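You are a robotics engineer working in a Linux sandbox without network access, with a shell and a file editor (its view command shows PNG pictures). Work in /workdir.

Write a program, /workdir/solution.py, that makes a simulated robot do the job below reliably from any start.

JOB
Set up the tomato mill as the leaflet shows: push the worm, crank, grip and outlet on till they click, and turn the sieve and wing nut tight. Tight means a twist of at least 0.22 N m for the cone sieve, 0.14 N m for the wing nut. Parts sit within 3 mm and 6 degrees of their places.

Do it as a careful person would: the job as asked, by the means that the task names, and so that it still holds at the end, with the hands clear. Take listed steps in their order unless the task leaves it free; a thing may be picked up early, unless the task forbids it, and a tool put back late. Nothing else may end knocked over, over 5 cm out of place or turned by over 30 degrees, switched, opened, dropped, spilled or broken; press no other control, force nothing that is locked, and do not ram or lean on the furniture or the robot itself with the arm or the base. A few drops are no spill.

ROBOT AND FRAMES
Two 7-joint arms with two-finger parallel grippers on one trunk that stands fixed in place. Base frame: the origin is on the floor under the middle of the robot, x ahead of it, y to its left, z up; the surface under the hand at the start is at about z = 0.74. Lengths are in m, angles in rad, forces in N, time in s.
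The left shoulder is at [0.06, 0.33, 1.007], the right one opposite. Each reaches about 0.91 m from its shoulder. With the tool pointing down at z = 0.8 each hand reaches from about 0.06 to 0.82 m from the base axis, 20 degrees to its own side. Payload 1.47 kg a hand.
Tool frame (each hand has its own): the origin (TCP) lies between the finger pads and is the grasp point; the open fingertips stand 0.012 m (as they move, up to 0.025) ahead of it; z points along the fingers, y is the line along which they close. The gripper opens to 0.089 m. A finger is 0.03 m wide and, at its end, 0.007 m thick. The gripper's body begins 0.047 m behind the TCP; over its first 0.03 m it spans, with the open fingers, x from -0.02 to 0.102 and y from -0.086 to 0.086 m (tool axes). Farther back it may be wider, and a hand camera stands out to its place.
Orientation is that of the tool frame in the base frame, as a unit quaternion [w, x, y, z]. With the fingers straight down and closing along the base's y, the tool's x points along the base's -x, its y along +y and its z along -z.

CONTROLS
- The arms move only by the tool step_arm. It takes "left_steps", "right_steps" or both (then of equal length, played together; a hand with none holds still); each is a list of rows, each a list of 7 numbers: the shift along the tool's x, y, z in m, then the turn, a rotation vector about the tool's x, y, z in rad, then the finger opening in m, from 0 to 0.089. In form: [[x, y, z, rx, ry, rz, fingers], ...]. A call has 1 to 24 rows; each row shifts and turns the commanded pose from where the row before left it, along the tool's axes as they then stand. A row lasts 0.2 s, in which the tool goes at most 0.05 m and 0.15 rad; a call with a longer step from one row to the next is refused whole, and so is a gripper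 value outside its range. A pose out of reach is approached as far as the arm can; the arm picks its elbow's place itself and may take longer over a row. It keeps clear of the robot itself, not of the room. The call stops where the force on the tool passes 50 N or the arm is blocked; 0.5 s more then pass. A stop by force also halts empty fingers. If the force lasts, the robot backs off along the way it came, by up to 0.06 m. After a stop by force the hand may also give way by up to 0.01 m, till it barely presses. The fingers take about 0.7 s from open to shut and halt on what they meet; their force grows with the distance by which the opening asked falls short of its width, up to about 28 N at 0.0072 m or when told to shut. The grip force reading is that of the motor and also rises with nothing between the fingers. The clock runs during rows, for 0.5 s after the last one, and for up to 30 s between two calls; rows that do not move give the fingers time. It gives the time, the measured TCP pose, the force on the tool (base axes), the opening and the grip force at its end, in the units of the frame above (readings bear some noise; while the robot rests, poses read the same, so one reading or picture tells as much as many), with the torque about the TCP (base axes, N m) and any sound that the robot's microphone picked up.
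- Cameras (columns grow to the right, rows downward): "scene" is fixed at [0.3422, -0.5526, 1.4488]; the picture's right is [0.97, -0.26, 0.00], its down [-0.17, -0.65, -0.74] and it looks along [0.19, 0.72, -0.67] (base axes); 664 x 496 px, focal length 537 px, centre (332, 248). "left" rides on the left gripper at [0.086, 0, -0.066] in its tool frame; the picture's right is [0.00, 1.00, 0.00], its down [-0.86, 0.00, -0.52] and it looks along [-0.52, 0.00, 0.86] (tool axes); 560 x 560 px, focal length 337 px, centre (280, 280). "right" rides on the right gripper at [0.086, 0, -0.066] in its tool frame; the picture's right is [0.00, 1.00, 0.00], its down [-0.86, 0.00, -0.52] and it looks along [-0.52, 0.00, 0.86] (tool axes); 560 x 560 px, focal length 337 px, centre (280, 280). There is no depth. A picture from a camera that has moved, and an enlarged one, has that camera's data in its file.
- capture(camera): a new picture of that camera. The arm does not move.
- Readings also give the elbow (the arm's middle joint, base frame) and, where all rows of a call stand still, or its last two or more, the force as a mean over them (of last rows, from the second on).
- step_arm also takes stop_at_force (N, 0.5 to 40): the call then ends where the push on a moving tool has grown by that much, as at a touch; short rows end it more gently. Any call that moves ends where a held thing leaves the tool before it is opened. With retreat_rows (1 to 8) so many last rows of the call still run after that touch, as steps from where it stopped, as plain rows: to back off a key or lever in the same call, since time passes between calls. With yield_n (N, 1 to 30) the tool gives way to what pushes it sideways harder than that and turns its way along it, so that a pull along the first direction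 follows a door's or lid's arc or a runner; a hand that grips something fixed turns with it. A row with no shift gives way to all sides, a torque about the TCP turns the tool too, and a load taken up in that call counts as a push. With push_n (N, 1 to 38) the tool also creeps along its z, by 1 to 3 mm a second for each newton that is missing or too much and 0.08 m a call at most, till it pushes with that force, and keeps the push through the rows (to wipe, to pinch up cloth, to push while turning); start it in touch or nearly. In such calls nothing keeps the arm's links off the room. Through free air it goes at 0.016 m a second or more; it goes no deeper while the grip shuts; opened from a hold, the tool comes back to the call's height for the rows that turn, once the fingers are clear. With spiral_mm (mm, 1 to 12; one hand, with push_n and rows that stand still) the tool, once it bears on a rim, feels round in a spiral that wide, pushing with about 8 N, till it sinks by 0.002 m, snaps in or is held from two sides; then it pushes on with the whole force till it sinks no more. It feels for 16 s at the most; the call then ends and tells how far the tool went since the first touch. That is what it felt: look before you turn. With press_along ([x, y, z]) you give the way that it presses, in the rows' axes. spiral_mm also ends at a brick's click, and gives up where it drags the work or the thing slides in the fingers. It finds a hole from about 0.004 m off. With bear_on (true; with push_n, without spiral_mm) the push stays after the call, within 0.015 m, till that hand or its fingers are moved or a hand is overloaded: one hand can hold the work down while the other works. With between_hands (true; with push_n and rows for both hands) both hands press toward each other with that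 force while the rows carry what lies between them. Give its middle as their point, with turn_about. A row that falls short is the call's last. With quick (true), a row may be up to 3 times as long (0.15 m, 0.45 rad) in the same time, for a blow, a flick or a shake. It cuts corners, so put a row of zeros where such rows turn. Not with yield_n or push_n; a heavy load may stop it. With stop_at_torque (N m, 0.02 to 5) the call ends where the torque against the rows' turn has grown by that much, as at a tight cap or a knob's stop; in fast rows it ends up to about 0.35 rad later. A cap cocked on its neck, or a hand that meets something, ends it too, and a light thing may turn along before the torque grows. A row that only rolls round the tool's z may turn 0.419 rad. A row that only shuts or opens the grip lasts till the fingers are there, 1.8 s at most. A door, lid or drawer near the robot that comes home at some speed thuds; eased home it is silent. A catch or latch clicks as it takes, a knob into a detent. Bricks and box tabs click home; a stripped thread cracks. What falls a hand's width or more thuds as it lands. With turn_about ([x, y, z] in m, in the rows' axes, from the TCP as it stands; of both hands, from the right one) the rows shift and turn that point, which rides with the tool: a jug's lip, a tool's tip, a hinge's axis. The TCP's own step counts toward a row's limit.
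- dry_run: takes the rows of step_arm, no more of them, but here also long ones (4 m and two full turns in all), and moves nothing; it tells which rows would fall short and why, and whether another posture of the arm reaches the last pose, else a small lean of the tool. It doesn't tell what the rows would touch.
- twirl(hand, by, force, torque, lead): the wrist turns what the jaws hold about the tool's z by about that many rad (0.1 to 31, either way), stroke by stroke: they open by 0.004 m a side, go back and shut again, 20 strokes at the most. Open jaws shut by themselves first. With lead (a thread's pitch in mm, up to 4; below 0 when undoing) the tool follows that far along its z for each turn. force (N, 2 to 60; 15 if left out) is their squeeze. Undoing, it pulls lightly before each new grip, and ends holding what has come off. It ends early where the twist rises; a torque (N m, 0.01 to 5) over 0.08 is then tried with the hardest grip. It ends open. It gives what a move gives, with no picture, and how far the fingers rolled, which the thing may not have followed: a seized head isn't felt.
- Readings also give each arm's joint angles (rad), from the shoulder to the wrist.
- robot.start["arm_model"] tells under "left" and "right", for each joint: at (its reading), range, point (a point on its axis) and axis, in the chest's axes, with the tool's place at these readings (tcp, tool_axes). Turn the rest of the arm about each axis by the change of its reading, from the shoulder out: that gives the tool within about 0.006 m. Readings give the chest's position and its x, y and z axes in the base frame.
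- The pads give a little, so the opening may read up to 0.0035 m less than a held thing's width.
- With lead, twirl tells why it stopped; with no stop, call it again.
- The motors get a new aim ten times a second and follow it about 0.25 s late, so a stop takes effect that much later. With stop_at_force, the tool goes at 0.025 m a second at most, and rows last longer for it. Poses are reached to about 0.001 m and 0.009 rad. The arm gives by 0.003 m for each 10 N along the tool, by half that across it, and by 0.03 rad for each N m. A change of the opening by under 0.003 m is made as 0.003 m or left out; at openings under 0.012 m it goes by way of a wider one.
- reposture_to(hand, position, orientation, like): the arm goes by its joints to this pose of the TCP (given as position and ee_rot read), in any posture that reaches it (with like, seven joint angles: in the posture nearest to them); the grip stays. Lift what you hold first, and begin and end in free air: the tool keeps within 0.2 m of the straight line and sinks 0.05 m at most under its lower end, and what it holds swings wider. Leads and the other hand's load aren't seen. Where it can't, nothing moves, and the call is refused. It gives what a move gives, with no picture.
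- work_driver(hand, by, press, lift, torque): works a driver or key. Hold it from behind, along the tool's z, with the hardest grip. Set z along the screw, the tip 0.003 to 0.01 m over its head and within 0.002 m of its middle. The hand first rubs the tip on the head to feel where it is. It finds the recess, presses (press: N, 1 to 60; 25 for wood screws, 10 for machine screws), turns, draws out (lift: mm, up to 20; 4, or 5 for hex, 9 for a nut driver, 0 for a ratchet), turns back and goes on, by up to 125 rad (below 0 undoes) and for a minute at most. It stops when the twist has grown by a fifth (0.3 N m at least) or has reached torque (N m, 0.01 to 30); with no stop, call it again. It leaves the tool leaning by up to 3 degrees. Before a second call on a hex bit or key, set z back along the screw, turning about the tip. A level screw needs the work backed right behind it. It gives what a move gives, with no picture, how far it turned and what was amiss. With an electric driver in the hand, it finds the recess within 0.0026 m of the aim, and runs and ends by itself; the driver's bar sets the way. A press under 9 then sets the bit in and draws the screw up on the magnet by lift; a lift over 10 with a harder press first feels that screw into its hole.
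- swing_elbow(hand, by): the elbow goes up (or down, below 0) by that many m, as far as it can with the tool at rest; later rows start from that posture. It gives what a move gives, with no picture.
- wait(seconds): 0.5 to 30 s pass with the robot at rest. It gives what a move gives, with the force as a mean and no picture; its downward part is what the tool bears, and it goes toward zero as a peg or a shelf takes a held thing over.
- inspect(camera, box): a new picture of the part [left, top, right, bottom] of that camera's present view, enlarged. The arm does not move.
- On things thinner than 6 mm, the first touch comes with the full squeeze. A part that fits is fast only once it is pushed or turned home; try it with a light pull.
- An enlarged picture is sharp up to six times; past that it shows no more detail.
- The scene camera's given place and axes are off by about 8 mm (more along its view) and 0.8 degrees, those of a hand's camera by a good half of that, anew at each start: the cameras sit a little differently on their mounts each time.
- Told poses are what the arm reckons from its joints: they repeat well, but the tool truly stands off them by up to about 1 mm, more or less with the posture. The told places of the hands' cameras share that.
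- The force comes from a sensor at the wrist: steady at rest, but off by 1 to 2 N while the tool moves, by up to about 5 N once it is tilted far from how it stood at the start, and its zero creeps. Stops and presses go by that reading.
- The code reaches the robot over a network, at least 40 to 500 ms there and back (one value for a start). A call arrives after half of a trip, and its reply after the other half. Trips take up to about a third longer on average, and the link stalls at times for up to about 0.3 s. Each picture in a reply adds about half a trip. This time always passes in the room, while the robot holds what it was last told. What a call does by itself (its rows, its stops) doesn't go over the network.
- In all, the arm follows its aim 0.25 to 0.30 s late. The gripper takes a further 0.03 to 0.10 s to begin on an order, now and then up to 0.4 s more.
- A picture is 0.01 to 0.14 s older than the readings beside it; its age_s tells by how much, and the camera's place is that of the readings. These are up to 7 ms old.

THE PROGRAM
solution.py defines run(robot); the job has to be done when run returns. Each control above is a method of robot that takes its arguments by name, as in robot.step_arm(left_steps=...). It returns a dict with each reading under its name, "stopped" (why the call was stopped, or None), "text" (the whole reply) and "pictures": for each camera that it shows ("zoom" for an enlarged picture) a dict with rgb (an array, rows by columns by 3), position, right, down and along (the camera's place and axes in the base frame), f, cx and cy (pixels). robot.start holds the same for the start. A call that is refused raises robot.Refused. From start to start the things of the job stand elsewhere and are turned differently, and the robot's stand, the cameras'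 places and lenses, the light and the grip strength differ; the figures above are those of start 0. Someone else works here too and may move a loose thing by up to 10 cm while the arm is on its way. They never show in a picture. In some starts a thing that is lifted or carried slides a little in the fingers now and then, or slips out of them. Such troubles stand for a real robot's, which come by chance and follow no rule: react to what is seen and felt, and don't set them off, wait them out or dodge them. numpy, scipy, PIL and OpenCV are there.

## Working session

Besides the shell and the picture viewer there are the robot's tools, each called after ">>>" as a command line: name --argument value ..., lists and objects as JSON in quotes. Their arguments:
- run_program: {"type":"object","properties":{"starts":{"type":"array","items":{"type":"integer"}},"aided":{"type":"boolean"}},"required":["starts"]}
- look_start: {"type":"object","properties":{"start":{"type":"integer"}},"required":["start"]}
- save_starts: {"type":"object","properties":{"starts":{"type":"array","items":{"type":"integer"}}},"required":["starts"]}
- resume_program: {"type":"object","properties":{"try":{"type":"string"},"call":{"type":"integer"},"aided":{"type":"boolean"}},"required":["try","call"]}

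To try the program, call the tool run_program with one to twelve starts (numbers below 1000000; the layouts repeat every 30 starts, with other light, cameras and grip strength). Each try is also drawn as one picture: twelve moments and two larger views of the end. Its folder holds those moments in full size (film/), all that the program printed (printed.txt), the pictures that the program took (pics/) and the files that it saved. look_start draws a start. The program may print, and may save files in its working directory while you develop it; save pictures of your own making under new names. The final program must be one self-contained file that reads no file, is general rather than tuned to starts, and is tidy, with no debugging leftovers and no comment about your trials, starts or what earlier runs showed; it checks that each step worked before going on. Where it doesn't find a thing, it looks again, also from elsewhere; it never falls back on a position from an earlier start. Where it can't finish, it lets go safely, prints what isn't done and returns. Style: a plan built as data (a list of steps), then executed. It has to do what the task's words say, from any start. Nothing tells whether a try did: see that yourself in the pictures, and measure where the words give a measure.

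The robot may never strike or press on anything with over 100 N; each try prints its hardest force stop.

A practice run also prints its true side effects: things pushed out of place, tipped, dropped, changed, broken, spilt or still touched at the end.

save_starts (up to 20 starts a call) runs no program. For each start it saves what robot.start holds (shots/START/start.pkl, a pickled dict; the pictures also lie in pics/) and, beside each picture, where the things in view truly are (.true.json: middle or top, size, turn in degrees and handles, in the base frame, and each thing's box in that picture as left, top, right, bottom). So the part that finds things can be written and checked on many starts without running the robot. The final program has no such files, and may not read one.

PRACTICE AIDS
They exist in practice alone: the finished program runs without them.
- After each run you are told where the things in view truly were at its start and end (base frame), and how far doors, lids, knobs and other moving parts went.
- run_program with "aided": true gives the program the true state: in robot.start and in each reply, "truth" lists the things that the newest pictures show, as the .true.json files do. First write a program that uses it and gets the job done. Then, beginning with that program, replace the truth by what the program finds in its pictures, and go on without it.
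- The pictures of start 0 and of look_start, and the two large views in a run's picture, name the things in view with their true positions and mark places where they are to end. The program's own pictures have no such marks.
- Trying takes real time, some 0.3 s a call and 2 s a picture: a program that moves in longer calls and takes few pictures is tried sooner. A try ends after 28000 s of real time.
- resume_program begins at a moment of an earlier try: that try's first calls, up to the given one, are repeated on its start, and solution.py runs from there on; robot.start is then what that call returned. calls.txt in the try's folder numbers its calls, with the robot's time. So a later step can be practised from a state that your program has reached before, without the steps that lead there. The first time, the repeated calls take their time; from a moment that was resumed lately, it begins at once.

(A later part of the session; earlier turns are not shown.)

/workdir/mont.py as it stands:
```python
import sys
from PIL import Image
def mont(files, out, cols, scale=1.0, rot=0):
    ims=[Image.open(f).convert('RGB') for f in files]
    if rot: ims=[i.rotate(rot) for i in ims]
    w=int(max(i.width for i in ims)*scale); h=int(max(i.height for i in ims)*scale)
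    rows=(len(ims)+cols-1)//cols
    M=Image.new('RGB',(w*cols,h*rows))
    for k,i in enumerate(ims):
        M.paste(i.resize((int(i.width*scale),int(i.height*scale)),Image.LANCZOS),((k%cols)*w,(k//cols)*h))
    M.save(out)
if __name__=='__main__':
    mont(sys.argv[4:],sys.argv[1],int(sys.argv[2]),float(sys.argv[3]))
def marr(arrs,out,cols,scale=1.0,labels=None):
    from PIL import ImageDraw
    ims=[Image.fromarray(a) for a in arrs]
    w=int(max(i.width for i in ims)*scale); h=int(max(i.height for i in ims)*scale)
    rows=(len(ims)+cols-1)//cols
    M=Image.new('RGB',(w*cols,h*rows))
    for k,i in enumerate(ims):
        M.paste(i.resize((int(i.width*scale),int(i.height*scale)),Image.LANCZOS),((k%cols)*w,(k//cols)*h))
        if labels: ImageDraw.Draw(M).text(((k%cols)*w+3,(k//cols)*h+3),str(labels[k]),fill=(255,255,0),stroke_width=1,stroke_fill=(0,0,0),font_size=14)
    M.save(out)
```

>>> run_program --starts '[1,2,3]' --aided true

```text
start 1: the program ran to its end; ended at 235 s after 124 calls; force stops 0; side effects: none; picture: runs/048_start1/film.png
truly, at the start (base frame, m): brass bush middle [0.59, 0.159, 0.745], turned -16.0 degrees; red hopper middle [0.447, 0.643, 0.778], turned 162.0 degrees; beech pusher middle [0.48, 0.334, 0.796], turned 136.0 degrees; sauce dish middle [0.671, 0.673, 0.758], turned 100.0 degrees; skin cup middle [0.458, 0.255, 0.763], turned 5.0 degrees; white worm middle [0.397, 0.427, 0.766], turned 87.0 degrees; cone sieve middle [0.639, 0.543, 0.794], turned 164.0 degrees; skin outlet middle [0.72, 0.403, 0.759], turned 152.0 degrees; mill crank middle [0.494, 0.12, 0.752], turned 34.0 degrees; wing nut middle [0.345, 0.188, 0.753], turned 12.0 degrees; crank grip middle [0.718, 0.319, 0.768],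 turned 68.0 degrees; oak stave middle [0.495, 0.001, 0.801], turned -180.0 degrees; oak stave middle [0.495, -0.051, 0.801], turned -180.0 degrees; oak stave middle [0.535, 0.001, 0.801], turned -180.0 degrees; oak stave middle [0.535, -0.051, 0.801], turned -180.0 degrees; worm rest middle [0.397, 0.417, 0.751], turned -93.0 degrees
truly, at the end (base frame, m): brass bush middle [0.6, 0.218, 0.87], turned 180.0 degrees; red hopper middle [0.447, 0.643, 0.778], turned 162.0 degrees; beech pusher middle [0.48, 0.334, 0.796], turned 136.0 degrees; sauce dish middle [0.671, 0.673, 0.758], turned 100.0 degrees; skin cup middle [0.458, 0.255, 0.763], turned 5.0 degrees; white worm middle [0.6, 0.294, 0.87], turned -180.0 degrees; cone sieve middle [0.639, 0.543, 0.794], turned 164.0 degrees; skin outlet middle [0.72, 0.403, 0.759], turned 152.0 degrees; mill crank middle [0.494, 0.12, 0.752], turned 34.0 degrees; wing nut middle [0.345, 0.188, 0.753], turned 12.0 degrees; crank grip middle [0.718, 0.319, 0.768], turned 68.0 degrees; oak stave middle [0.495, -0.051, 0.801], turned -180.0 degrees; oak stave middle [0.495, 0.001, 0.801], turned -180.0 degrees; oak stave middle [0.535, -0.051, 0.801], turned -180.0 degrees; worm rest middle [0.397, 0.417, 0.751], turned -93.0 degrees; oak stave middle [0.535, 0.001, 0.801], turned -180.0 degrees

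start 2: the program ran to its end; ended at 1116 s after 572 calls; force stops 0; side effects: none; picture: runs/048_start2/film.png
truly, at the start (base frame, m): brass bush middle [0.71, 0.117, 0.745], turned 73.0 degrees; red hopper middle [0.427, 0.629, 0.778], turned -71.0 degrees; beech pusher middle [0.637, 0.107, 0.796], turned -113.0 degrees; sauce dish middle [0.711, 0.556, 0.758], turned -45.0 degrees; skin cup middle [0.543, 0.343, 0.763], turned 157.0 degrees; white worm middle [0.398, 0.385, 0.766], turned 87.0 degrees; cone sieve middle [0.505, 0.458, 0.794], turned -178.0 degrees; skin outlet middle [0.668, 0.374, 0.759], turned -119.0 degrees; mill crank middle [0.527, 0.253, 0.752], turned 6.0 degrees; wing nut middle [0.539, 0.155, 0.753], turned 41.0 degrees; crank grip middle [0.445, 0.115, 0.768], turned 44.0 degrees; worm rest middle [0.397, 0.374, 0.751], turned -93.0 degrees; oak stave middle [0.545, -0.049, 0.801], turned -180.0 degrees; oak stave middle [0.545, -0.101, 0.801], turned -180.0 degrees; oak stave middle [0.585, -0.049, 0.801], turned -180.0 degrees; oak stave middle [0.585, -0.101, 0.801], turned -180.0 degrees
truly, at the end (base frame, m): brass bush middle [0.65, 0.168, 0.87], turned 0.0 degrees; red hopper middle [0.427, 0.629, 0.778], turned -71.0 degrees; beech pusher middle [0.579, 0.619, 0.796], turned -67.0 degrees; sauce dish middle [0.711, 0.556, 0.758], turned -45.0 degrees; skin cup middle [0.543, 0.343, 0.763], turned 157.0 degrees; white worm middle [0.65, 0.244, 0.87], turned -180.0 degrees; cone sieve middle [0.649, 0.363, 0.864], turned 2.0 degrees; skin outlet middle [0.668, 0.374, 0.759], turned -119.0 degrees; mill crank middle [0.647, 0.138, 0.825], turned 180.0 degrees; wing nut middle [0.65,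 0.13, 0.87], turned 0.0 degrees; crank grip middle [0.645, 0.114, 0.78], turned -179.0 degrees; oak stave middle [0.545, -0.101, 0.801], turned -180.0 degrees; oak stave middle [0.545, -0.049, 0.801], turned -180.0 degrees; worm rest middle [0.397, 0.374, 0.751], turned -92.0 degrees; oak stave middle [0.585, -0.101, 0.801], turned -180.0 degrees; oak spacer middle [0.425, -0.17, 0.755], turned 90.0 degrees

start 3: the program ran to its end; ended at 394 s after 220 calls; force stops 0; side effects: none; picture: runs/048_start3/film.png
truly, at the start (base frame, m): brass bush middle [0.436, -0.072, 0.745], turned 92.0 degrees; red hopper middle [0.343, 0.476, 0.778], turned -11.0 degrees; beech pusher middle [0.522, 0.015, 0.796], turned 153.0 degrees; sauce dish middle [0.599, 0.465, 0.758], turned -171.0 degrees; skin cup middle [0.434, 0.276, 0.763], turned 142.0 degrees; white worm middle [0.304, 0.24, 0.766], turned 101.0 degrees; cone sieve middle [0.558, 0.265, 0.794], turned 69.0 degrees; skin outlet middle [0.643, 0.266, 0.759], turned -108.0 degrees; mill crank middle [0.347, 0.07, 0.752], turned -11.0 degrees; wing nut middle [0.614, -0.054, 0.753], turned 153.0 degrees; crank grip middle [0.417, 0.146, 0.768], turned 33.0 degrees; oak stave middle [0.445, -0.149, 0.801], turned -180.0 degrees; oak stave middle [0.485, -0.149, 0.801], turned -180.0 degrees; oak stave middle [0.525, -0.149, 0.801], turned -180.0 degrees; oak stave middle [0.565, -0.149, 0.801], turned -180.0 degrees; oak stave middle [0.445, -0.201, 0.801], turned -180.0 degrees
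truly, at the end (base frame, m): brass bush middle [0.55, 0.068, 0.87], turned -1.0 degrees; red hopper middle [0.343, 0.476, 0.778], turned -11.0 degrees; beech pusher middle [0.36, 0.339, 0.796], turned -103.0 degrees; sauce dish middle [0.599, 0.465, 0.758], turned -171.0 degrees; skin cup middle [0.434, 0.276, 0.763], turned 142.0 degrees; white worm middle [0.55, 0.144, 0.87], turned -180.0 degrees; cone sieve middle [0.32, -0.041, 0.794], turned 24.0 degrees; skin outlet middle [0.643, 0.266, 0.759], turned -108.0 degrees; mill crank middle [0.553, 0.012, 0.752], turned 24.0 degrees; wing nut middle [0.614, -0.054, 0.753], turned 153.0 degrees; crank grip middle [0.417, 0.146, 0.768], turned 33.0 degrees; oak stave middle [0.445, -0.201, 0.801], turned -180.0 degrees; oak stave middle [0.445, -0.149, 0.801], turned -180.0 degrees; oak stave middle [0.485, -0.201, 0.801], turned -180.0 degrees; oak stave middle [0.525, -0.149, 0.801], turned -180.0 degrees; oak spacer middle [0.325, -0.27, 0.755], turned 90.0 degrees
```

```bash
cd /workdir; ./ov
```

```text
## 048_start1
[ 39] survey 163/52; push the worm in till it clicks: the worm is 3.6 mm and 2 degrees off its place
[ 91] worm 299/63; [121] bush 365/67; push the crank on till it clicks: no hand can bring the crank to its place
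push the crank on till it clicks: no hand can bring the crank to its place
push the crank on till it clicks: no hand can bring the crank to its place
push the crank on till it clicks: no hand can bring the crank to its place
push the crank on till it clicks: no hand can bring the crank to its place
[121] crank FAILED real 606s cpu 306s
## 048_start2
[ 41] survey 180/54; [ 89] worm 308/64; [143] bush 463/88; [187] crank 564/97; turn the wing nut tight: a part has been moved
[336] wing nut 1042/117; [387] grip 1181/136; turn the sieve tight: the sieve did not come tight
turn the sieve tight: the sieve did not come tight
turn the sieve tight: the sieve is 2.5 mm and 2 degrees off its place
turn the sieve tight: the sieve is 2.6 mm and 2 degrees off its place
turn the sieve tight: the sieve is 2.9 mm and 2 degrees off its place
[570] sieve FAILED real 1742s cpu 143s
## 048_start3
[ 39] survey 176/53; push the worm in till it clicks: a part has been moved
[123] worm 374/74; [174] bush 495/92; push the crank on till it clicks: the crank is not where it was put
push the crank on till it clicks: no hand can bring the crank to its place
push the crank on till it clicks: no hand can bring the crank to its place
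push the crank on till it clicks: no hand can bring the crank to its place
push the crank on till it clicks: no hand can bring the crank to its place
[218] crank FAILED real 743s cpu 243s
```

```bash
cd /workdir && ./lg 048_start1 190 | sed -n '/> lead_on (worm/,/bush done/p' | grep -vE "close_look right|glance| wait |reposture" | head -60; python mont.py v/m1.png 4 0.7 runs/048_start1/*on_worm*.jpg runs/048_start1/*on_bush*.jpg runs/048_start3/*crank*.jpg
```

```text
[ 68] > lead_on (worm)
 69 t=124.3 l p=[-3.33 71.11 11.15] F=[-0.3 -0.3 -0.1] M=[ 0.02 -0.06 -0.01] g=52.0/0.1 
 70 t=126.1 l p=[-19.02 67.02 69.55] F=[-0.4 -0.4 0. ] M=[ 0.05 -0.08 0. ] g=52.0/0.0 
[ 71] on mill worm 0.55 107 [-1.42 -0.12 50.82] tilt 1.2 roll -16.4 middle [-0.4 75.74 -1.1 ]
[ 71] TRUTH white worm [ 0.48 74.03 -1.03] yaw 172.0 tilt 92 {}
[ 71] < best_way ((. .) . ((. .) (. .) (. .)) (worm)) Way(0.06 left w38 tilt90 at [ 0. -40. 1.] z [ 0.28 -0.02 -0.96]) cpu 0.1
 74 t=129.9 l p=[-20.74 130.97 67.31] F=[-0.3 -0.5 0.2] M=[ 0.05 -0.03 0.01] g=55.2/0.1 
 75 t=130.8 l p=[-17.75 130.68 55.41] F=[-0.1 -0.4 0.1] M=[ 0.04 -0.01 0.01] g=55.2/0.0 
 76 t=133.4 l {stop_at_force: 5} p=[ -3.5 129.49 9.29] F=[-0.1 -0.2 0.1] M=[ 0.01 -0.01 0.01] g=55.2/0.1 
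 77 t=134.7 l p=[ -4. 129.39 9.09] F=[-2.5 0.7 1.1] M=[ 0.05 0.06 -0.2 ] g=38.4/27.5 
[ 78] load worm 0.5802656090847088 change in tool [-0.3 -0.28 0.83 -0.1 -0.27 -0.45] middle [-0.26 75.17 -0.97]
[ 78] TRUTH white worm [ 0.48 74.03 -1.03] yaw 173.0 tilt 92 {}
 79 t=137.8 l p=[ -3.42 130.24 11.32] F=[-1.2 -0.7 -0.8] M=[ 0.03 -0.03 -0.07] g=38.4/27.8 
[ 79] > slide (left . . .)
 80 t=141.6 l {stop_at_force: 4} p=[ -3.6 102.14 11.82] F=[-1.5 -1. 0.3] M=[ 0.02 -0.01 -0.03] g=38.4/27.6 STOP | stopped in row 16 (left hand): dF
 81 t=144.2 l {push_n: 5, yield_n: 2} p=[-3.39 85.54 12.22] F=[-0.8 0.7 0.2] M=[-0.01 0.02 -0.03] g=38.4/27.9 
 82 t=145.9 l {stop_at_force: 4} p=[-3.58 80.34 12.42] F=[-1.1 3.9 0.2] M=[ 0.08 0.02 -0.05] g=38.4/27.6 
[ 82] < slide (left . . .) True cpu 0.0
[ 82] > click (worm)
 83 t=148.0 l {push_n: 8, yield_n: 2} p=[-3.58 80.24 12.52] F=[-2.2 8.2 0.7] M=[ 0.09 0.06 -0.06] g=38.4/27.7 
 84 t=150.0 l {push_n: 12, yield_n: 2} p=[-3.78 80.14 12.52] F=[-1.3 12.5 0.1] M=[ 0.15 0.01 -0.1 ] g=38.4/27.7 
 85 t=152.1 l {push_n: 16, yield_n: 2} p=[-3.88 79.94 12.62] F=[-0.1 16.3 0. ] M=[0.21 0.01 0. ] g=38.4/28.0 
 86 t=154.2 l {push_n: 20, yield_n: 2} p=[-4.08 78.64 13.32] F=[-1. 19.2 1.4] M=[0.15 0.02 0.2 ] g=38.4/27.7 | heard: snap
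 87 t=156.9 l {push_n: 1, yield_n: 2} p=[-4.08 78.64 13.32] F=[-0.6 0.6 2.4] M=[-0.02 -0.02 0. ] g=38.4/28.0 
 88 t=157.9 l p=[-4.18 77.74 12.32] F=[0.1 0. 0.1] M=[-0.02 0.01 -0.01] g=50.0/0.1 
 89 t=159.8 l p=[-21.78 75.24 70.09] F=[-0.4 -0.4 0.3] M=[ 0.04 -0.04 0. ] g=50.0/0.1 
[ 89] > check (worm)
[ 90] on mill worm 0.55 58 [ 2.05 -0.58 -2.88] tilt 1.6 roll -99.2 middle [-0.33 22.03 0.98]
[ 90] TRUTH white worm [ 0.48 24.03 -0.03] yaw -180.0 tilt 90 {}
push the worm in till it clicks: the worm is 3.6 mm and 2 degrees off its place
[ 90] SNAPSHOT setback real 297s cpu 62s
[ 90] > check (worm)
[ 91] on mill worm 0.60 69 [-0.27 0.11 0.53] tilt 0.1 roll -10.7 middle [-0.3 25.48 0.42]
[ 91] TRUTH white worm [ 0.48 24.03 -0.03] yaw -180.0 tilt 90 {}
[ 91] SNAPSHOT worm done real 299s cpu 63s
[ 91] ===== slide the bush on the shaft
[ 91] > put_on (bush)
[ 91] < handling (bush . . ()) (Way(0.51 right w28 tilt30 at [ -9. -110. -130.] z [ 0.5 0. -0.87]) Way(0.32 right w28 tilt30 at [ 0. -46. 0.] z [-0. 0.87 -0.5 ])) cpu 0.6
[ 91] > pick (bush Way(0.51 right w28 tilt30 at [ -9. -110. -130.] z [ 0.5 0. -0.87]))
 94 t=166.1 r p=[-228.43 -310.64 283.74] F=[-0.7 -0.1 0.1] M=[ 0. -0.1 -0.1] g=44.0/0.1 
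[101] close_look left cup 0.8 [458.06 253.34 761.42] moved [2.54 0. ]
[102] close_look left sieve 0.63 [636.91 544.39 794.62] moved [1.01 0. ]
[103] close_look left crank 0.52 [492.82 121.65 752.8 ] moved [4.08 6.24]
[104] close_look left wing nut 0.71 [344.3 188.52 752.14] moved [0.29 0.1 ]
 105 t=174.3 r p=[ -34.69 -109.92 -58.37] F=[-0.7 -0.4 0.5] M=[ 0.06 -0.04 0.05] g=44.0/0.1 
 106 t=176.9 r {stop_at_force: 5} p=[ -10.1 -110.73 -101.47] F=[-0.6 -0.4 0.5] M=[ 0.05 -0.07 0.05] g=44.0/0.0 
 107 t=178.2 r p=[ -10. -110.73 -99.97] F=[-1.2 -1.1 2.7] M=[ 0.01 -0.06 0.05] g=27.2/27.8 
 108 t=180.1 r p=[ -9.99 -110.69 -61.47] F=[-0.6 -0.1 -0.2] M=[ 0.03 -0.04 0.03] g=27.2/27.8 
[109] load bush 0.8798137105790098 change in tool [ 0.8 0.02 -0.83 -0.18 0.4 0.11] middle [ -8.72 -110.7 -86.21]
[109] TRUTH brass bush [ -9.52 -110.97 -86.03] yaw -16.0 tilt 0 {}
[109] > line_up (right .)
[114] load bush 0.8734571209606002 change in tool [ 0.14 -0.07 -0.16 0.09 0.32 -0.14] middle [ -1.04 -108.66 -0.01]
[114] TRUTH brass bush [ -0.52 -108.97 0.97] yaw -179.0 tilt 90 {}
 115 t=188.2 r p=[ 0.56 -126.53 0.97] F=[-1. -0.1 0. ] M=[-0.07 -0.09 -0.18] g=27.2/28.7 
[115] < line_up (right .) . cpu 1.2
[115] > slide (right . . .)
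 116 t=191.7 r {stop_at_force: 4} p=[ 0.46 -103.84 -0.16] F=[-0.8 -0.6 -0.2] M=[-0.07 -0.07 -0.11] g=27.2/27.7 STOP | stopped in row 14 (right hand): dF
 117 t=194.3 r {push_n: 5, yield_n: 2} p=[ -0.27 -96.94 0.33] F=[-0.4 -1. -2.7] M=[-0.11 -0.08 -0.16] g=27.2/27.7 
 118 t=197.6 r {stop_at_force: 4} p=[ -0.47 -75.34 0.41] F=[-0.7 -1.2 -3.3] M=[-0.15 -0.09 -0.16] g=27.2/27.7 STOP | stopped in row 13 (right hand): dF
[118] < slide (right . . .) True cpu 0.0
```

View /workdir/v/m1.png

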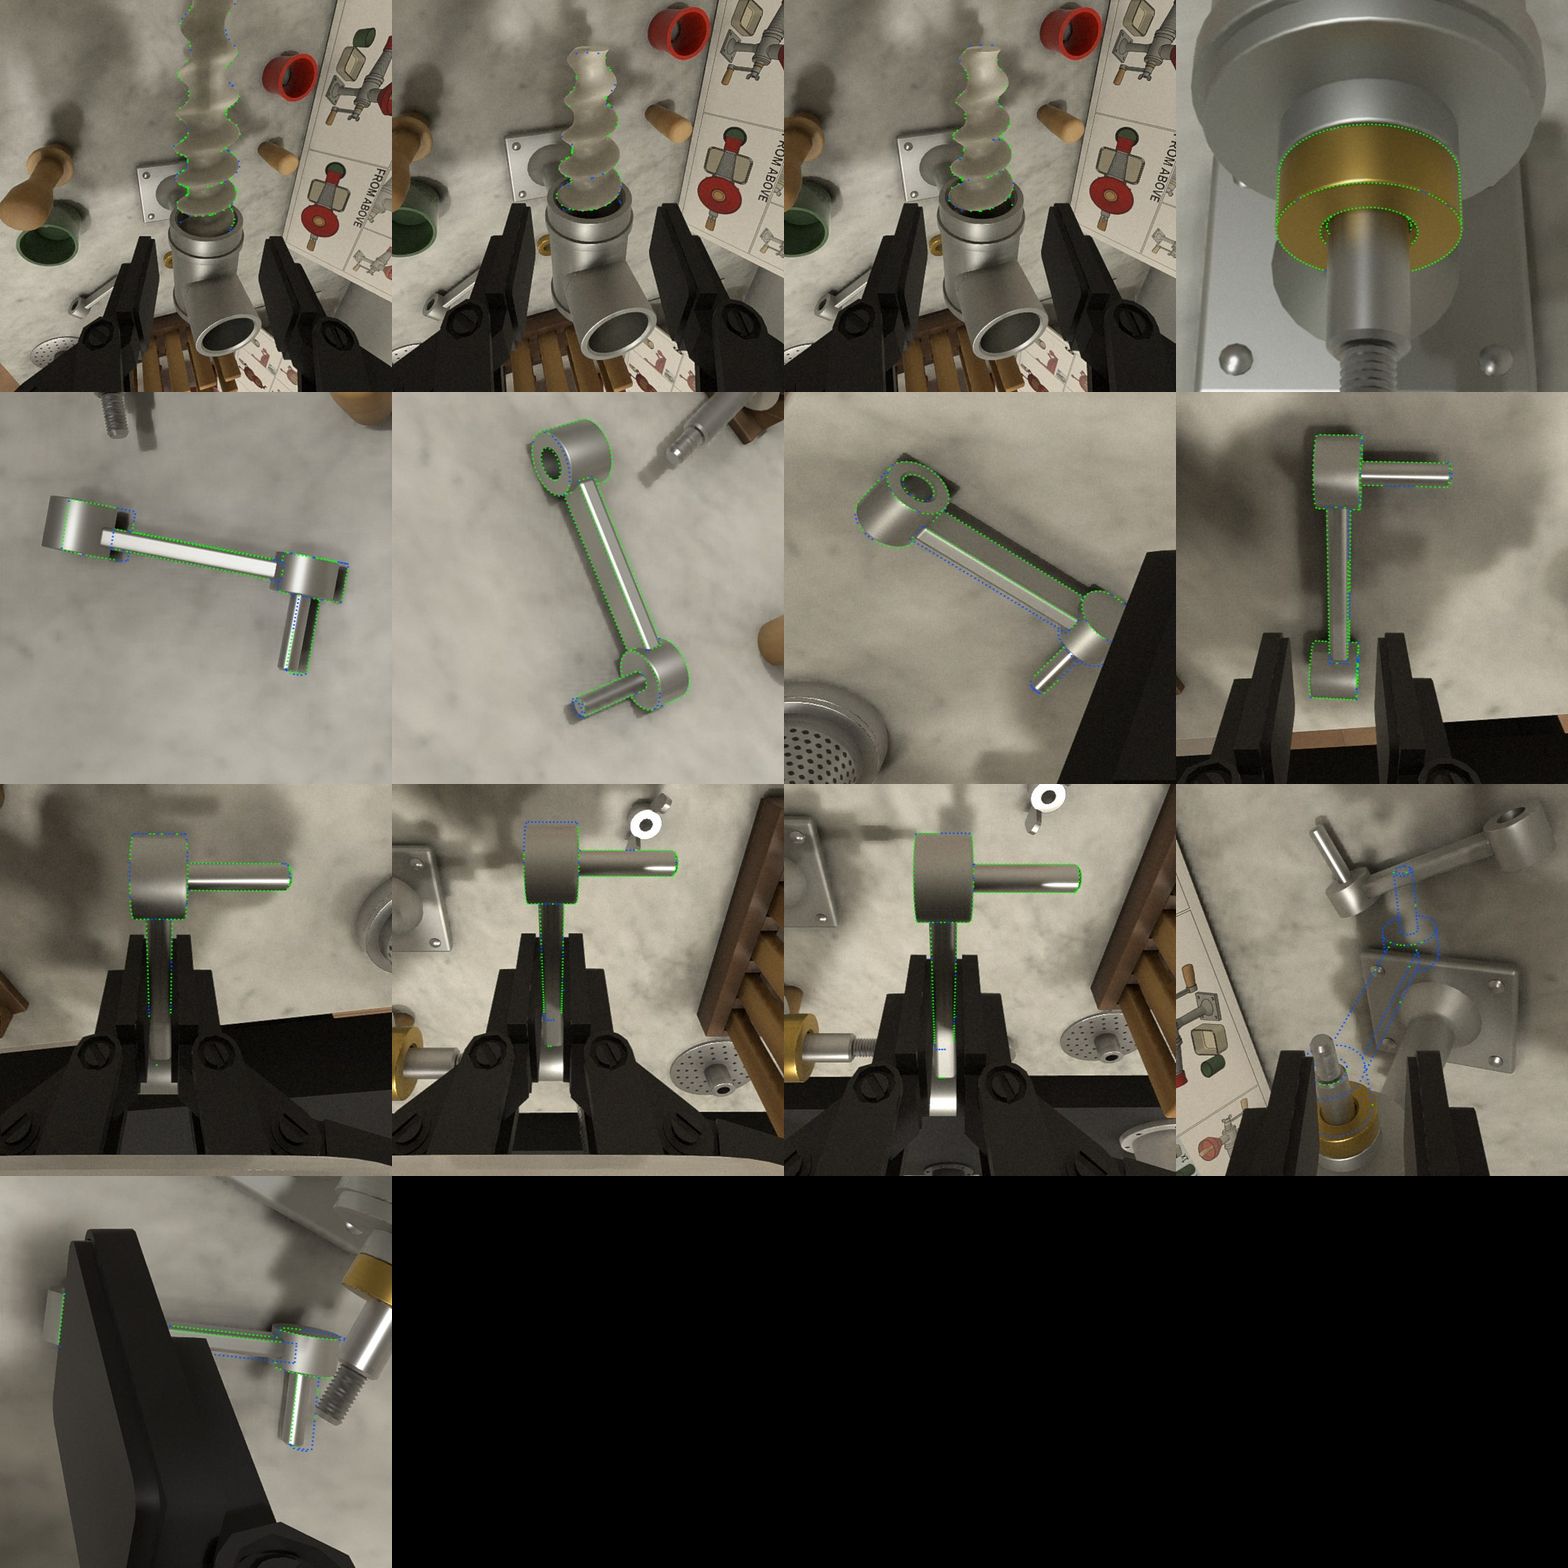

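```bash
cd /workdir && ./lg 048_start3 190 | sed -n '/===== push the crank/,/not where/p' | grep -vE "close_look right|glance| wait " | head -60; ./lg 048_start2 190 | sed -n '/===== push the crank/,/crank done/p' | grep -vE "close_look|glance| wait |reposture"
```

```text
[174] ===== push the crank on till it clicks
[174] > put_on (crank)
[174] < handling (crank . . ()) (Way(0.50 left w8 tilt90 at [-243. -16. -115.] z [ 0.02 0.08 -1. ]) Way(0.45 left w8 tilt90 at [ -0. -57. -0.] z [ 0. 0. -1.])) cpu 4.3
[174] > pick (crank Way(0.50 left w8 tilt90 at [-243. -16. -115.] z [ 0.02 0.08 -1. ]))
 175 t=287.7 reposture_to r p=[-189.98 -323.74 267.15] F=[ 1. -0.3 -0.7] M=[0.1 0.08 0.1 ] g=40.0/0.0 dq 0.00 
 177 t=289.8 l p=[-199.25 282.22 274.18] F=[-0.3 0.3 -0.3] M=[-0.02 -0.05 -0.01] g=24.1/0.0 
 178 t=292.3 reposture_to l p=[-200.09 -41.67 -41.85] F=[0.3 0.5 0.1] M=[-0.09 0.05 0.01] g=24.1/0.1 dq 0.02 
[180] close_look left crank 0.63 [347.23 69.59 752.27] moved [1.2 3.52]
 184 t=295.3 l p=[-198.91 -38.21 -55.5 ] F=[-0.1 0.5 -0.3] M=[-0.07 -0.02 0. ] g=24.1/0.1 
 185 t=297.9 l {stop_at_force: 5} p=[-199.08 -38.14 -102.8 ] F=[-0.1 0.5 -0.5] M=[-0.09 -0.01 0.01] g=24.1/0.1 
 186 t=299.1 l p=[-199.28 -38.04 -103. ] F=[ 0. 0.6 -0.2] M=[-0.08 -0.01 0.03] g=8.1/27.5 
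 187 t=300.9 l p=[-199.31 -38.31 -61.9 ] F=[-0.1 0.4 -1.9] M=[-0.06 -0.01 -0.01] g=8.1/27.4 
[188] load crank 0.6328243780844223 change in tool [ 0.37 0.01 0.27 0.29 -0.86 0.48] middle [-204.25 -50.01 -75.95]
[188] TRUTH mill crank [-205. -49.98 -76.42] yaw -11.0 tilt 91 {}
[188] > line_up (left .)
 189 t=303.2 reposture_to l p=[ -31.31 -136.67 16.52] F=[ 0.3 0.1 -1.7] M=[-0.04 0.02 0. ] g=8.1/28.2 dq 0.04 
 190 t=305.0 reposture_to l p=[ 46.28 -115.84 15.43] F=[ 0.1 0.1 -1.6] M=[-0.01 0.01 0. ] g=8.1/27.7 dq 0.01 
[192] load crank 0.6470579799236559 change in tool [-1.32 0.05 14.01 0.45 9.99 0.09] middle [ 45.68 -129.3 -13.78]
[192] TRUTH mill crank [ 44. -128.98 -5.42] yaw 0.0 tilt 90 {}
 193 t=309.0 reposture_to l p=[ 44.3 -115.71 124.5 ] F=[-0.1 0.4 -1.6] M=[-0.05 -0.01 0. ] g=8.1/27.6 dq 0.01 
 194 t=311.1 reposture_to l p=[ 50.87 -115.2 28.02] F=[ 0.1 0.4 -1.5] M=[-0.06 0.01 0.01] g=8.1/27.6 dq 0.01 
[196] load crank 0.7407667824936993 change in tool [ 0.06 -0.09 -0.07 0.3 0.05 0.21] middle [ 45.09 -128.09 0.26]
[196] TRUTH mill crank [ 45. -127.98 8.58] yaw 1.0 tilt 89 {}
 197 t=313.3 l p=[ 50.79 -108.84 28.93] F=[ 0.1 0.4 -1.4] M=[-0.05 0.02 0.02] g=8.1/27.6 
[197] < line_up (left .) . cpu 1.1
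[197] > slide (left . . .)
 198 t=315.2 l {stop_at_force: 4} p=[ 50.59 -102.44 28.84] F=[ 0. -0.1 -0.3] M=[-0.04 0.08 0.04] g=8.1/28.1 STOP | stopped in row 6 (left hand): dF
 199 t=317.8 l {push_n: 5, yield_n: 2} p=[ 49.67 -86.14 29.66] F=[ 1.1 -3.9 -0.8] M=[-0.15 0. 0.2 ] g=8.1/27.7 
 200 t=319.2 l {stop_at_force: 4} p=[ 49.67 -86.24 29.66] F=[ 0.4 -1.8 -0.7] M=[-0.1 -0.02 0.1 ] g=8.1/27.6 STOP | stopped in row 4 (left hand): dF
 201 t=321.8 l {push_n: 5, yield_n: 2} p=[ 49.77 -85.64 29.76] F=[-0.6 -4.3 -0.8] M=[-0.16 0.06 0.24] g=8.1/27.9 
 202 t=327.6 l {push_n: 6, spiral_mm: 3} p=[ 53.45 -69.04 32.69] F=[ 0.3 -1.5 -1.9] M=[-0.03 0.01 0.08] g=8.1/28.0 STOP | the left tool went since the first touch: [0.0036, 0.0166, 0.0029] |
[202] < slide (left . . .) True cpu 0.0
[202] > true_up (crank)
 203 t=328.7 l p=[ 53.75 -68.64 32.79] F=[-0.2 0.3 0. ] M=[-0.05 -0.02 0.02] g=20.4/0.1 | heard: thud
 204 t=330.5 l p=[ 62.13 -68.82 91.99] F=[-0.3 0.4 -0.2] M=[-0.05 -0.03 0.01] g=20.4/0.1 
 207 t=339.8 reposture_to l p=[ -41.5 -108.49 61.02] F=[-0.1 0. -0.3] M=[ 0.01 -0.02 0. ] g=20.4/0.1 dq 0.04 
 210 t=343.7 reposture_to l p=[ -41.53 -117.14 59.04] F=[ 0. 0.2 -0.1] M=[-0.02 0. -0.02] g=20.4/0.1 dq 0.02 
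[212] on mill crank 0.12 201 [0. 0. 0.] tilt 0.0 roll -0.0 middle [ -0.04 -81.3 -45. ]
[212] TRUTH mill crank [ 2. -106.98 -117.42] yaw 24.0 tilt 91 {}
push the crank on till it clicks: the crank is not where it was put
[143] ===== push the crank on till it clicks
[143] > put_on (crank)
[143] < handling (crank . . ()) (Way(0.83 left w8 tilt90 at [-170. 54. -116.] z [ 0.23 0.06 -0.97]) Way(0.71 left w8 tilt90 at [ -0. -57. 0.] z [ 0.26 -0. -0.97])) cpu 4.1
[143] > pick (crank Way(0.83 left w8 tilt90 at [-170. 54. -116.] z [ 0.23 0.06 -0.97]))
 147 t=279.2 l p=[-337.24 309.99 247.34] F=[-0.1 -0.3 -0.7] M=[ 0. -0.1 0.04] g=24.5/0.1 
 156 t=287.7 l p=[-136.81 44.12 -53.71] F=[-0.1 -0.3 -0.6] M=[ 0.07 -0.03 -0.01] g=24.5/0.0 
 157 t=290.2 l {stop_at_force: 5} p=[-124.41 46.03 -100.2 ] F=[-0.1 -0.6 -0.5] M=[ 0.1 -0.02 0.01] g=24.5/0.1 
 158 t=291.3 l p=[-124.41 46.03 -100.3 ] F=[ 0.1 0.1 -0.6] M=[ 0.08 -0.09 0.02] g=8.0/28.5 
 159 t=293.2 l p=[-124.21 45.82 -61. ] F=[ 0. -0.2 -2. ] M=[ 0.06 0. -0.01] g=8.0/28.0 
[160] load crank 0.7642642520384133 change in tool [ 0.4 -0.12 0.29 -0.49 -0.86 0.49] middle [-122.07 33.31 -78.38]
[160] TRUTH mill crank [-122.67 32.6 -77.47] yaw 6.0 tilt 92 {}
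[160] > line_up (left .)
[165] load crank 0.78786813140669 change in tool [-0.3 0.13 -0.02 0.67 0.99 0.17] middle [ 45.16 -128.09 0.22]
[165] TRUTH mill crank [ 44.33 -128.4 1.53] yaw 0.0 tilt 90 {}
 166 t=301.7 l p=[ 43.77 -109.65 17.29] F=[ 0.2 -0.2 -2. ] M=[0.06 0.03 0. ] g=8.0/27.6 
[166] < line_up (left .) . cpu 0.9
[166] > slide (left . . .)
 167 t=307.3 l {stop_at_force: 4} p=[ 43.83 -68.95 16.96] F=[ 0.4 -1.5 -1.7] M=[ 0.1 0.03 -0.02] g=8.0/27.9 STOP | stopped in row 22 (left hand): dF
[167] < slide (left . . .) True cpu 0.0
[167] > true_up (crank)
 168 t=308.3 l p=[ 43.93 -68.95 17.06] F=[-0.1 -0.7 -0.7] M=[ 0.12 -0.03 0.02] g=20.5/0.0 
 169 t=310.2 l p=[ 27.61 -68.29 74.65] F=[ 0.1 -0.5 -1. ] M=[0.09 0. 0.01] g=20.5/0.0 
[171] on mill crank 0.64 199 [0.15 0.04 2.43] tilt 0.2 roll -1.0 middle [ -0.74 -83.72 -45.15]
[171] TRUTH mill crank [ -1.67 -84.4 -44.47] yaw 176.0 tilt 90 {}
[171] > click (crank)
[172] on mill crank 0.67 197 [0.01 0.13 2.65] tilt 0.1 roll -1.0 middle [ -0.69 -83.92 -45.02]
[172] TRUTH mill crank [ -1.67 -84.4 -44.47] yaw 176.0 tilt 90 {}
[172] < best_way ((. . . . . . . .) . ((. .) (. .)) (crank worm)) Way(0.18 left w11 tilt70 at [ 0. -59. -0.] z [ 0.23 0.34 -0.91]) cpu 0.5
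 173 t=319.0 l p=[ 27.57 -68.46 74.68] F=[ 0.1 -0.2 -0.6] M=[0.05 0.01 0. ] g=11.5/0.0 
 177 t=324.5 l p=[ -3.82 -120.05 13.75] F=[ 0. -0.5 -0.4] M=[ 0.14 -0.03 -0.01] g=11.5/0.0 
 178 t=325.3 l p=[ -3.22 -118.75 14.85] F=[ 0.1 -0.6 -0.5] M=[ 0.16 -0.01 0. ] g=11.5/0.0 
 179 t=328.8 l {stop_at_force: 5} p=[ -3.33 -99.65 15.03] F=[ 0.3 -1.4 -0.1] M=[0.12 0.01 0. ] g=11.2/0.0 STOP | stopped in row 13 (left hand): dF
 180 t=330.9 l {push_n: 8, yield_n: 2} p=[ -3.43 -99.45 15.13] F=[ 0.1 -7.6 -0.2] M=[ 0.03 -0.01 -0.01] g=11.2/0.0 
 181 t=332.9 l {push_n: 12, yield_n: 2} p=[ -3.83 -98.85 15.93] F=[ 1.8 -11.6 -0.9] M=[-0.09 0. -0.05] g=11.2/0.1 
 182 t=335.0 l {push_n: 16, yield_n: 2} p=[ -3.93 -98.15 16.23] F=[ 1.2 -15.7 -0.5] M=[-0.17 0.03 -0.04] g=11.2/0.0 
 183 t=337.1 l {push_n: 20, yield_n: 2} p=[ -4.13 -97.25 17.13] F=[ 1.2 -18.8 0. ] M=[-0.23 -0.03 -0.08] g=11.2/0.1 
 184 t=339.1 l {push_n: 24, yield_n: 2} p=[ -4.33 -95.25 18.42] F=[ 0.7 -23. 0.6] M=[-0.33 -0.04 -0.05] g=11.2/0.3 | heard: snap
 185 t=341.8 l {push_n: 1, yield_n: 2} p=[ -3.53 -95.75 16.12] F=[-0.1 -1.8 0.2] M=[ 0.13 -0.05 -0.02] g=11.5/0.3 
 186 t=343.5 l p=[ -2.72 -124.05 15.66] F=[-0.1 -0.4 -0.5] M=[ 0.11 -0.04 0. ] g=11.5/0.2 
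[186] > check (crank)
[187] on mill crank 0.58 152 [ 0.65 -0.01 -0.99] tilt 0.4 roll -3.3 middle [ -2.7 -80.63 -45.39]
[187] TRUTH mill crank [ -3.67 -81.4 -44.47] yaw 180.0 tilt 90 {}
[187] SNAPSHOT crank done real 564s cpu 97s
```

```bash
cd /workdir && ./lg 048_start2 170 | sed -n '/===== turn the sieve/,$p' | grep -vE "close_look|glance| wait |reposture" | head -90; python mont.py v/m1.png 4 0.7 $(ls runs/048_start2/*sieve*.jpg | tail -12)
```

```text
[387] ===== turn the sieve tight
[387] > put_on (sieve)
[387] < handling (sieve . . ()) (Way(0.11 left w43 tilt50 at [-144. 239. -129.] z [-0. 0.77 -0.64]) Way(0.22 left w43 tilt50 at [ 0. 51. -0.] z [ 0.2 -0.64 -0.74])) cpu 0
[387] > pick (sieve Way(0.11 left w43 tilt50 at [-144. 239. -129.] z [-0. 0.77 -0.64]))
 391 t=741.1 l p=[-143.96 183.99 -34.42] F=[ 0.4 -0.8 0.1] M=[0.15 0.02 0.03] g=58.5/0.0 
 395 t=743.0 l p=[-144.43 194.63 -43.51] F=[ 0.6 -1.2 0.1] M=[0.17 0.03 0.02] g=58.5/0.0 
 396 t=745.8 l {stop_at_force: 5} p=[-145.11 231.37 -73.68] F=[ 0.5 -1. 0.1] M=[0.17 0.02 0.02] g=58.5/0.0 
 397 t=747.4 l p=[-145.11 231.47 -73.68] F=[ 0.6 -0.9 0.2] M=[0.14 0.05 0.04] g=44.5/28.2 
 398 t=749.0 l p=[-145.12 231.75 -34.38] F=[ 0.4 -0.9 -0.8] M=[0.15 0.03 0.02] g=44.5/27.3 
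[399] load sieve 0.6743708642966717 change in tool [-0.34 0. -0.16 0.22 0.12 0.16] middle [-144.92 239.67 -35.77]
[399] TRUTH cone sieve [-145.67 238.6 -35.47] yaw -178.0 tilt 0 {}
[399] > line_up (left .)
[404] load sieve 0.7112610372448911 change in tool [ 0.04 0.12 0.14 -0.08 -0.01 -0.11] middle [ 0.52 206.96 0.21]
[404] TRUTH cone sieve [ 0.33 205.6 0.53] yaw 180.0 tilt 90 {}
 405 t=756.7 l p=[ -2.35 202.61 7.33] F=[ 0.5 -1.1 -1.1] M=[0.06 0.1 0.04] g=44.5/27.9 
[405] < line_up (left .) . cpu 0.6
[405] > slide (left . . .)
 406 t=762.2 l {stop_at_force: 4} p=[ -2.17 155.01 6.97] F=[ 0. -0.5 -1. ] M=[0.03 0.06 0.06] g=44.5/27.4 
 407 t=767.9 l {stop_at_force: 4} p=[ -2.09 107.61 7.41] F=[ 0.9 -2.1 -1.7] M=[0.07 0.1 0.04] g=44.5/28.0 STOP | stopped in row 24 (left hand): dF
[407] < slide (left . . .) True cpu 0.0
[407] > tighten (sieve)
 408 t=768.9 l p=[ -1.79 111.41 7.21] F=[ 0.2 -0.8 -0.1] M=[0.03 0.06 0.06] g=56.5/0.2 
 409 t=770.8 l p=[-14. 150.46 51.07] F=[ 0.4 -0.8 -0.2] M=[0.04 0.09 0.04] g=56.5/0.1 
[410] on mill sieve 0.72 140 [-0.3 0.4 7.46] tilt 1.4 roll -105.1 middle [ -0.05 109.55 -0.99]
[410] TRUTH cone sieve [ -0.67 108.6 -1.47] yaw -180.0 tilt 91 {}
[410] < best_way ((. . . . . .) . ((. .) (. .) (. .) (. .) (. .) (. .)) (siev Way(0.15 left w59 tilt60 at [ 0. 49. -0.] z [ 0.11 -0.5 -0.86]) cpu 0.7
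 414 t=777.0 l p=[ -8.11 102.05 62.63] F=[ 0.5 -0.9 -0.1] M=[0.08 0.11 0.01] g=71.5/0.0 
 415 t=777.9 l p=[-6.92 95.52 51.54] F=[ 0.3 -0.7 -0.1] M=[0.06 0.07 0.03] g=71.5/0.0 
 416 t=780.5 l {stop_at_force: 5} p=[-1.29 71.73 10.28] F=[ 0.3 -0.7 0.1] M=[0.07 0.08 0.03] g=71.5/0.0 
 417 t=782.1 l p=[-1.59 72.33 10.58] F=[ 0.3 -0.8 0.2] M=[0.11 0.09 0.03] g=59.2/27.8 
 418 t=785.2 l {stop_at_torque: 0.52} p=[-9.79 72.43 4.29] F=[-0.1 -0.7 -0.2] M=[-0.03 0.03 0.12] g=59.2/27.5 
[418] twist 0.028
 419 t=786.2 l p=[-9.69 72.33 4.29] F=[ 0.4 -0.7 -0.2] M=[-0.01 0.02 0.1 ] g=71.5/0.1 
[419] twist 0.020
 420 t=788.5 l p=[-0.79 71.43 10.38] F=[ 0.2 -1.2 -0.2] M=[0.12 0.06 0.06] g=71.5/0.1 
 421 t=790.3 l p=[-0.89 71.43 10.08] F=[ 0.4 -0.8 -0.1] M=[0.1 0.08 0.02] g=59.2/27.6 
 422 t=793.4 l {stop_at_torque: 0.52} p=[-9.4 71.83 3.99] F=[-0.3 -1.1 -0.3] M=[0.01 0.02 0.15] g=59.2/27.8 
[422] twist 0.016
 423 t=794.5 l p=[-9.39 71.93 4.79] F=[ 0.4 -0.8 -0.3] M=[-0.02 0.01 0.11] g=71.5/0.1 
[423] twist 0.009
 424 t=796.7 l p=[-1.29 71.94 11.18] F=[ 0.2 -0.8 -0.1] M=[0.05 0.06 0.04] g=71.5/0.0 
 425 t=798.3 l p=[-1.39 71.73 9.88] F=[ 0.2 -0.6 -0.3] M=[0.04 0.08 0.03] g=58.7/27.8 
 426 t=803.8 l {stop_at_torque: 0.52} p=[-6.09 71.83 8.29] F=[ 0.2 -0.5 -0.2] M=[0.06 0.04 0.08] g=58.7/27.8 
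 427 t=809.3 l {stop_at_torque: 0.52} p=[-9.09 71.93 4.29] F=[ 0.3 -0.5 -0.1] M=[-0.04 0.03 0.09] g=58.7/27.5 
[427] twist 0.030
 428 t=810.8 l p=[-8.89 72.03 4.49] F=[ 0.3 -0.6 0. ] M=[-0.01 0.03 0.09] g=71.5/0.0 
[428] twist 0.031
 429 t=813.0 l p=[-0.59 71.13 10.58] F=[ 0.3 -1.1 -0.2] M=[0.05 0.07 0.02] g=71.5/0.2 
 430 t=814.6 l p=[-0.69 71.53 10.18] F=[ 0.1 -0.6 -0.1] M=[0.06 0.05 0.04] g=59.5/27.9 
 431 t=820.1 l {stop_at_torque: 0.52} p=[-5.59 71.43 8.99] F=[-2. -0.8 0.2] M=[0. 0.05 0.06] g=59.5/27.5 
 432 t=825.6 l {stop_at_torque: 0.52} p=[-9.09 71.73 5.29] F=[-2.3 -1.1 -0.2] M=[-0.04 0.05 0.1 ] g=59.5/28.1 
[432] twist 0.036
 433 t=826.6 l p=[-7.99 71.23 5.19] F=[ 0.2 -0.7 -0.3] M=[-0.02 0. 0.11] g=70.7/0.0 
[433] twist -0.001
 434 t=828.9 l p=[-1.19 73.13 10.98] F=[ 0.2 -0.8 -0.1] M=[0.08 0.06 0.04] g=70.7/0.2 
 435 t=830.5 l p=[-1.49 72.73 10.58] F=[ 0.2 -0.8 0. ] M=[0.06 0.07 0.03] g=59.2/27.5 
 436 t=836.0 l {stop_at_torque: 0.52} p=[-6.49 72.73 8.78] F=[-0.1 -0.6 -0.3] M=[0.02 0.05 0.08] g=59.2/27.6 
 437 t=841.5 l {stop_at_torque: 0.52} p=[-10.09 72.93 5.59] F=[-2.8 -0.6 1.8] M=[-0.06 0.06 0.07] g=59.2/28.1 
[437] twist 0.063
 438 t=842.5 l p=[-8.49 72.23 5.19] F=[ 0.1 -0.6 -0.2] M=[-0.01 0.01 0.12] g=71.5/0.1 
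[438] twist 0.009
 439 t=844.8 l p=[-2.09 72.43 10.28] F=[ 0.3 -1.1 -0.5] M=[0.09 0.06 0.04] g=71.5/0.0 
 440 t=846.4 l p=[-1.99 72.23 10.18] F=[ 0.2 -1. -0.2] M=[0.08 0.07 0.04] g=59.2/27.8 
 441 t=851.9 l {stop_at_torque: 0.52} p=[-6.39 72.03 8.49] F=[ 0.1 -0.8 -0.3] M=[0.01 0.03 0.09] g=59.2/27.3 
 442 t=857.4 l {stop_at_torque: 0.52} p=[-9.29 72.43 5.09] F=[-1.1 0.3 -0.1] M=[-0.04 0.04 0.09] g=59.2/27.0 
[442] twist 0.033
 443 t=858.4 l p=[-8.69 72.53 4.99] F=[ 0.2 -0.6 -0.1] M=[-0.01 0.02 0.1 ] g=71.5/0.1 
[443] twist 0.020
 444 t=860.9 l p=[-1.39 71.73 10.18] F=[-0.1 -0.9 0.1] M=[0.09 0.03 0.06] g=71.5/0.1 
 445 t=862.5 l p=[-1.39 71.53 10.28] F=[ 0.2 -0.8 -0.3] M=[0.06 0.07 0.04] g=59.5/28.1 
 446 t=867.9 l {stop_at_torque: 0.52} p=[-6.19 71.63 8.29] F=[ 0. -0.9 -0.1] M=[0.04 0.06 0.09] g=59.5/27.6 
 447 t=873.4 l {stop_at_torque: 0.52} p=[-9.39 72.23 4.49] F=[-2.2 -0.6 -0.2] M=[-0.04 0.04 0.13] g=59.5/27.9 
[447] twist 0.028
 448 t=874.5 l p=[-8.59 71.23 5.09] F=[ 0. -0.6 0. ] M=[0.01 0.03 0.12] g=70.7/0.1 
[448] twist 0.030
 449 t=876.8 l p=[-1.49 72.33 10.48] F=[ 0.4 -0.9 -0.1] M=[0.08 0.09 0.02] g=70.7/0.0 
 450 t=878.3 l p=[-1.49 72.33 10.38] F=[ 0.4 -0.8 0. ] M=[0.08 0.1 0.02] g=59.2/28.2 
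 451 t=883.8 l {stop_at_torque: 0.52} p=[-6.39 72.03 8.69] F=[-0.4 0.1 0.1] M=[0.06 0.09 0.08] g=59.2/27.7 
 452 t=889.3 l {stop_at_torque: 0.52} p=[-9.49 72.63 4.69] F=[-2.3 -0.8 0.4] M=[-0.03 0.07 0.12] g=59.2/28.0 
[452] twist 0.063
 453 t=890.4 l p=[-8.39 71.53 4.69] F=[ 0.4 -0.7 -0.1] M=[0. 0.05 0.11] g=71.5/0.0 
[453] twist 0.051
 454 t=892.6 l p=[-1.29 73.33 10.28] F=[ 0.5 -0.8 0. ] M=[0.07 0.1 0.02] g=71.5/0.0 
 455 t=894.2 l p=[-1.39 72.23 10.28] F=[ 0.3 -0.7 0. ] M=[0.05 0.09 0.02] g=59.2/27.5 
 456 t=899.9 l {stop_at_torque: 0.52} p=[-5.99 72.23 8.78] F=[-0.9 0.4 0.2] M=[0. 0.07 0.05] g=59.2/27.8 
 457 t=905.4 l {stop_at_torque: 0.52} p=[-9.59 72.93 5.39] F=[-3.9 -0.4 1.8] M=[-0.05 0.05 0.1 ] g=59.2/27.4 
[457] twist 0.046
 458 t=906.9 l p=[-9.59 73.03 5.19] F=[ 0.4 -0.6 -0.3] M=[-0.03 0.02 0.08] g=71.5/0.0 
[458] twist 0.019
 459 t=909.2 l p=[-0.59 72.03 10.58] F=[ 0.7 -0.5 -0.3] M=[0.02 0.12 0. ] g=71.5/0.1 
```

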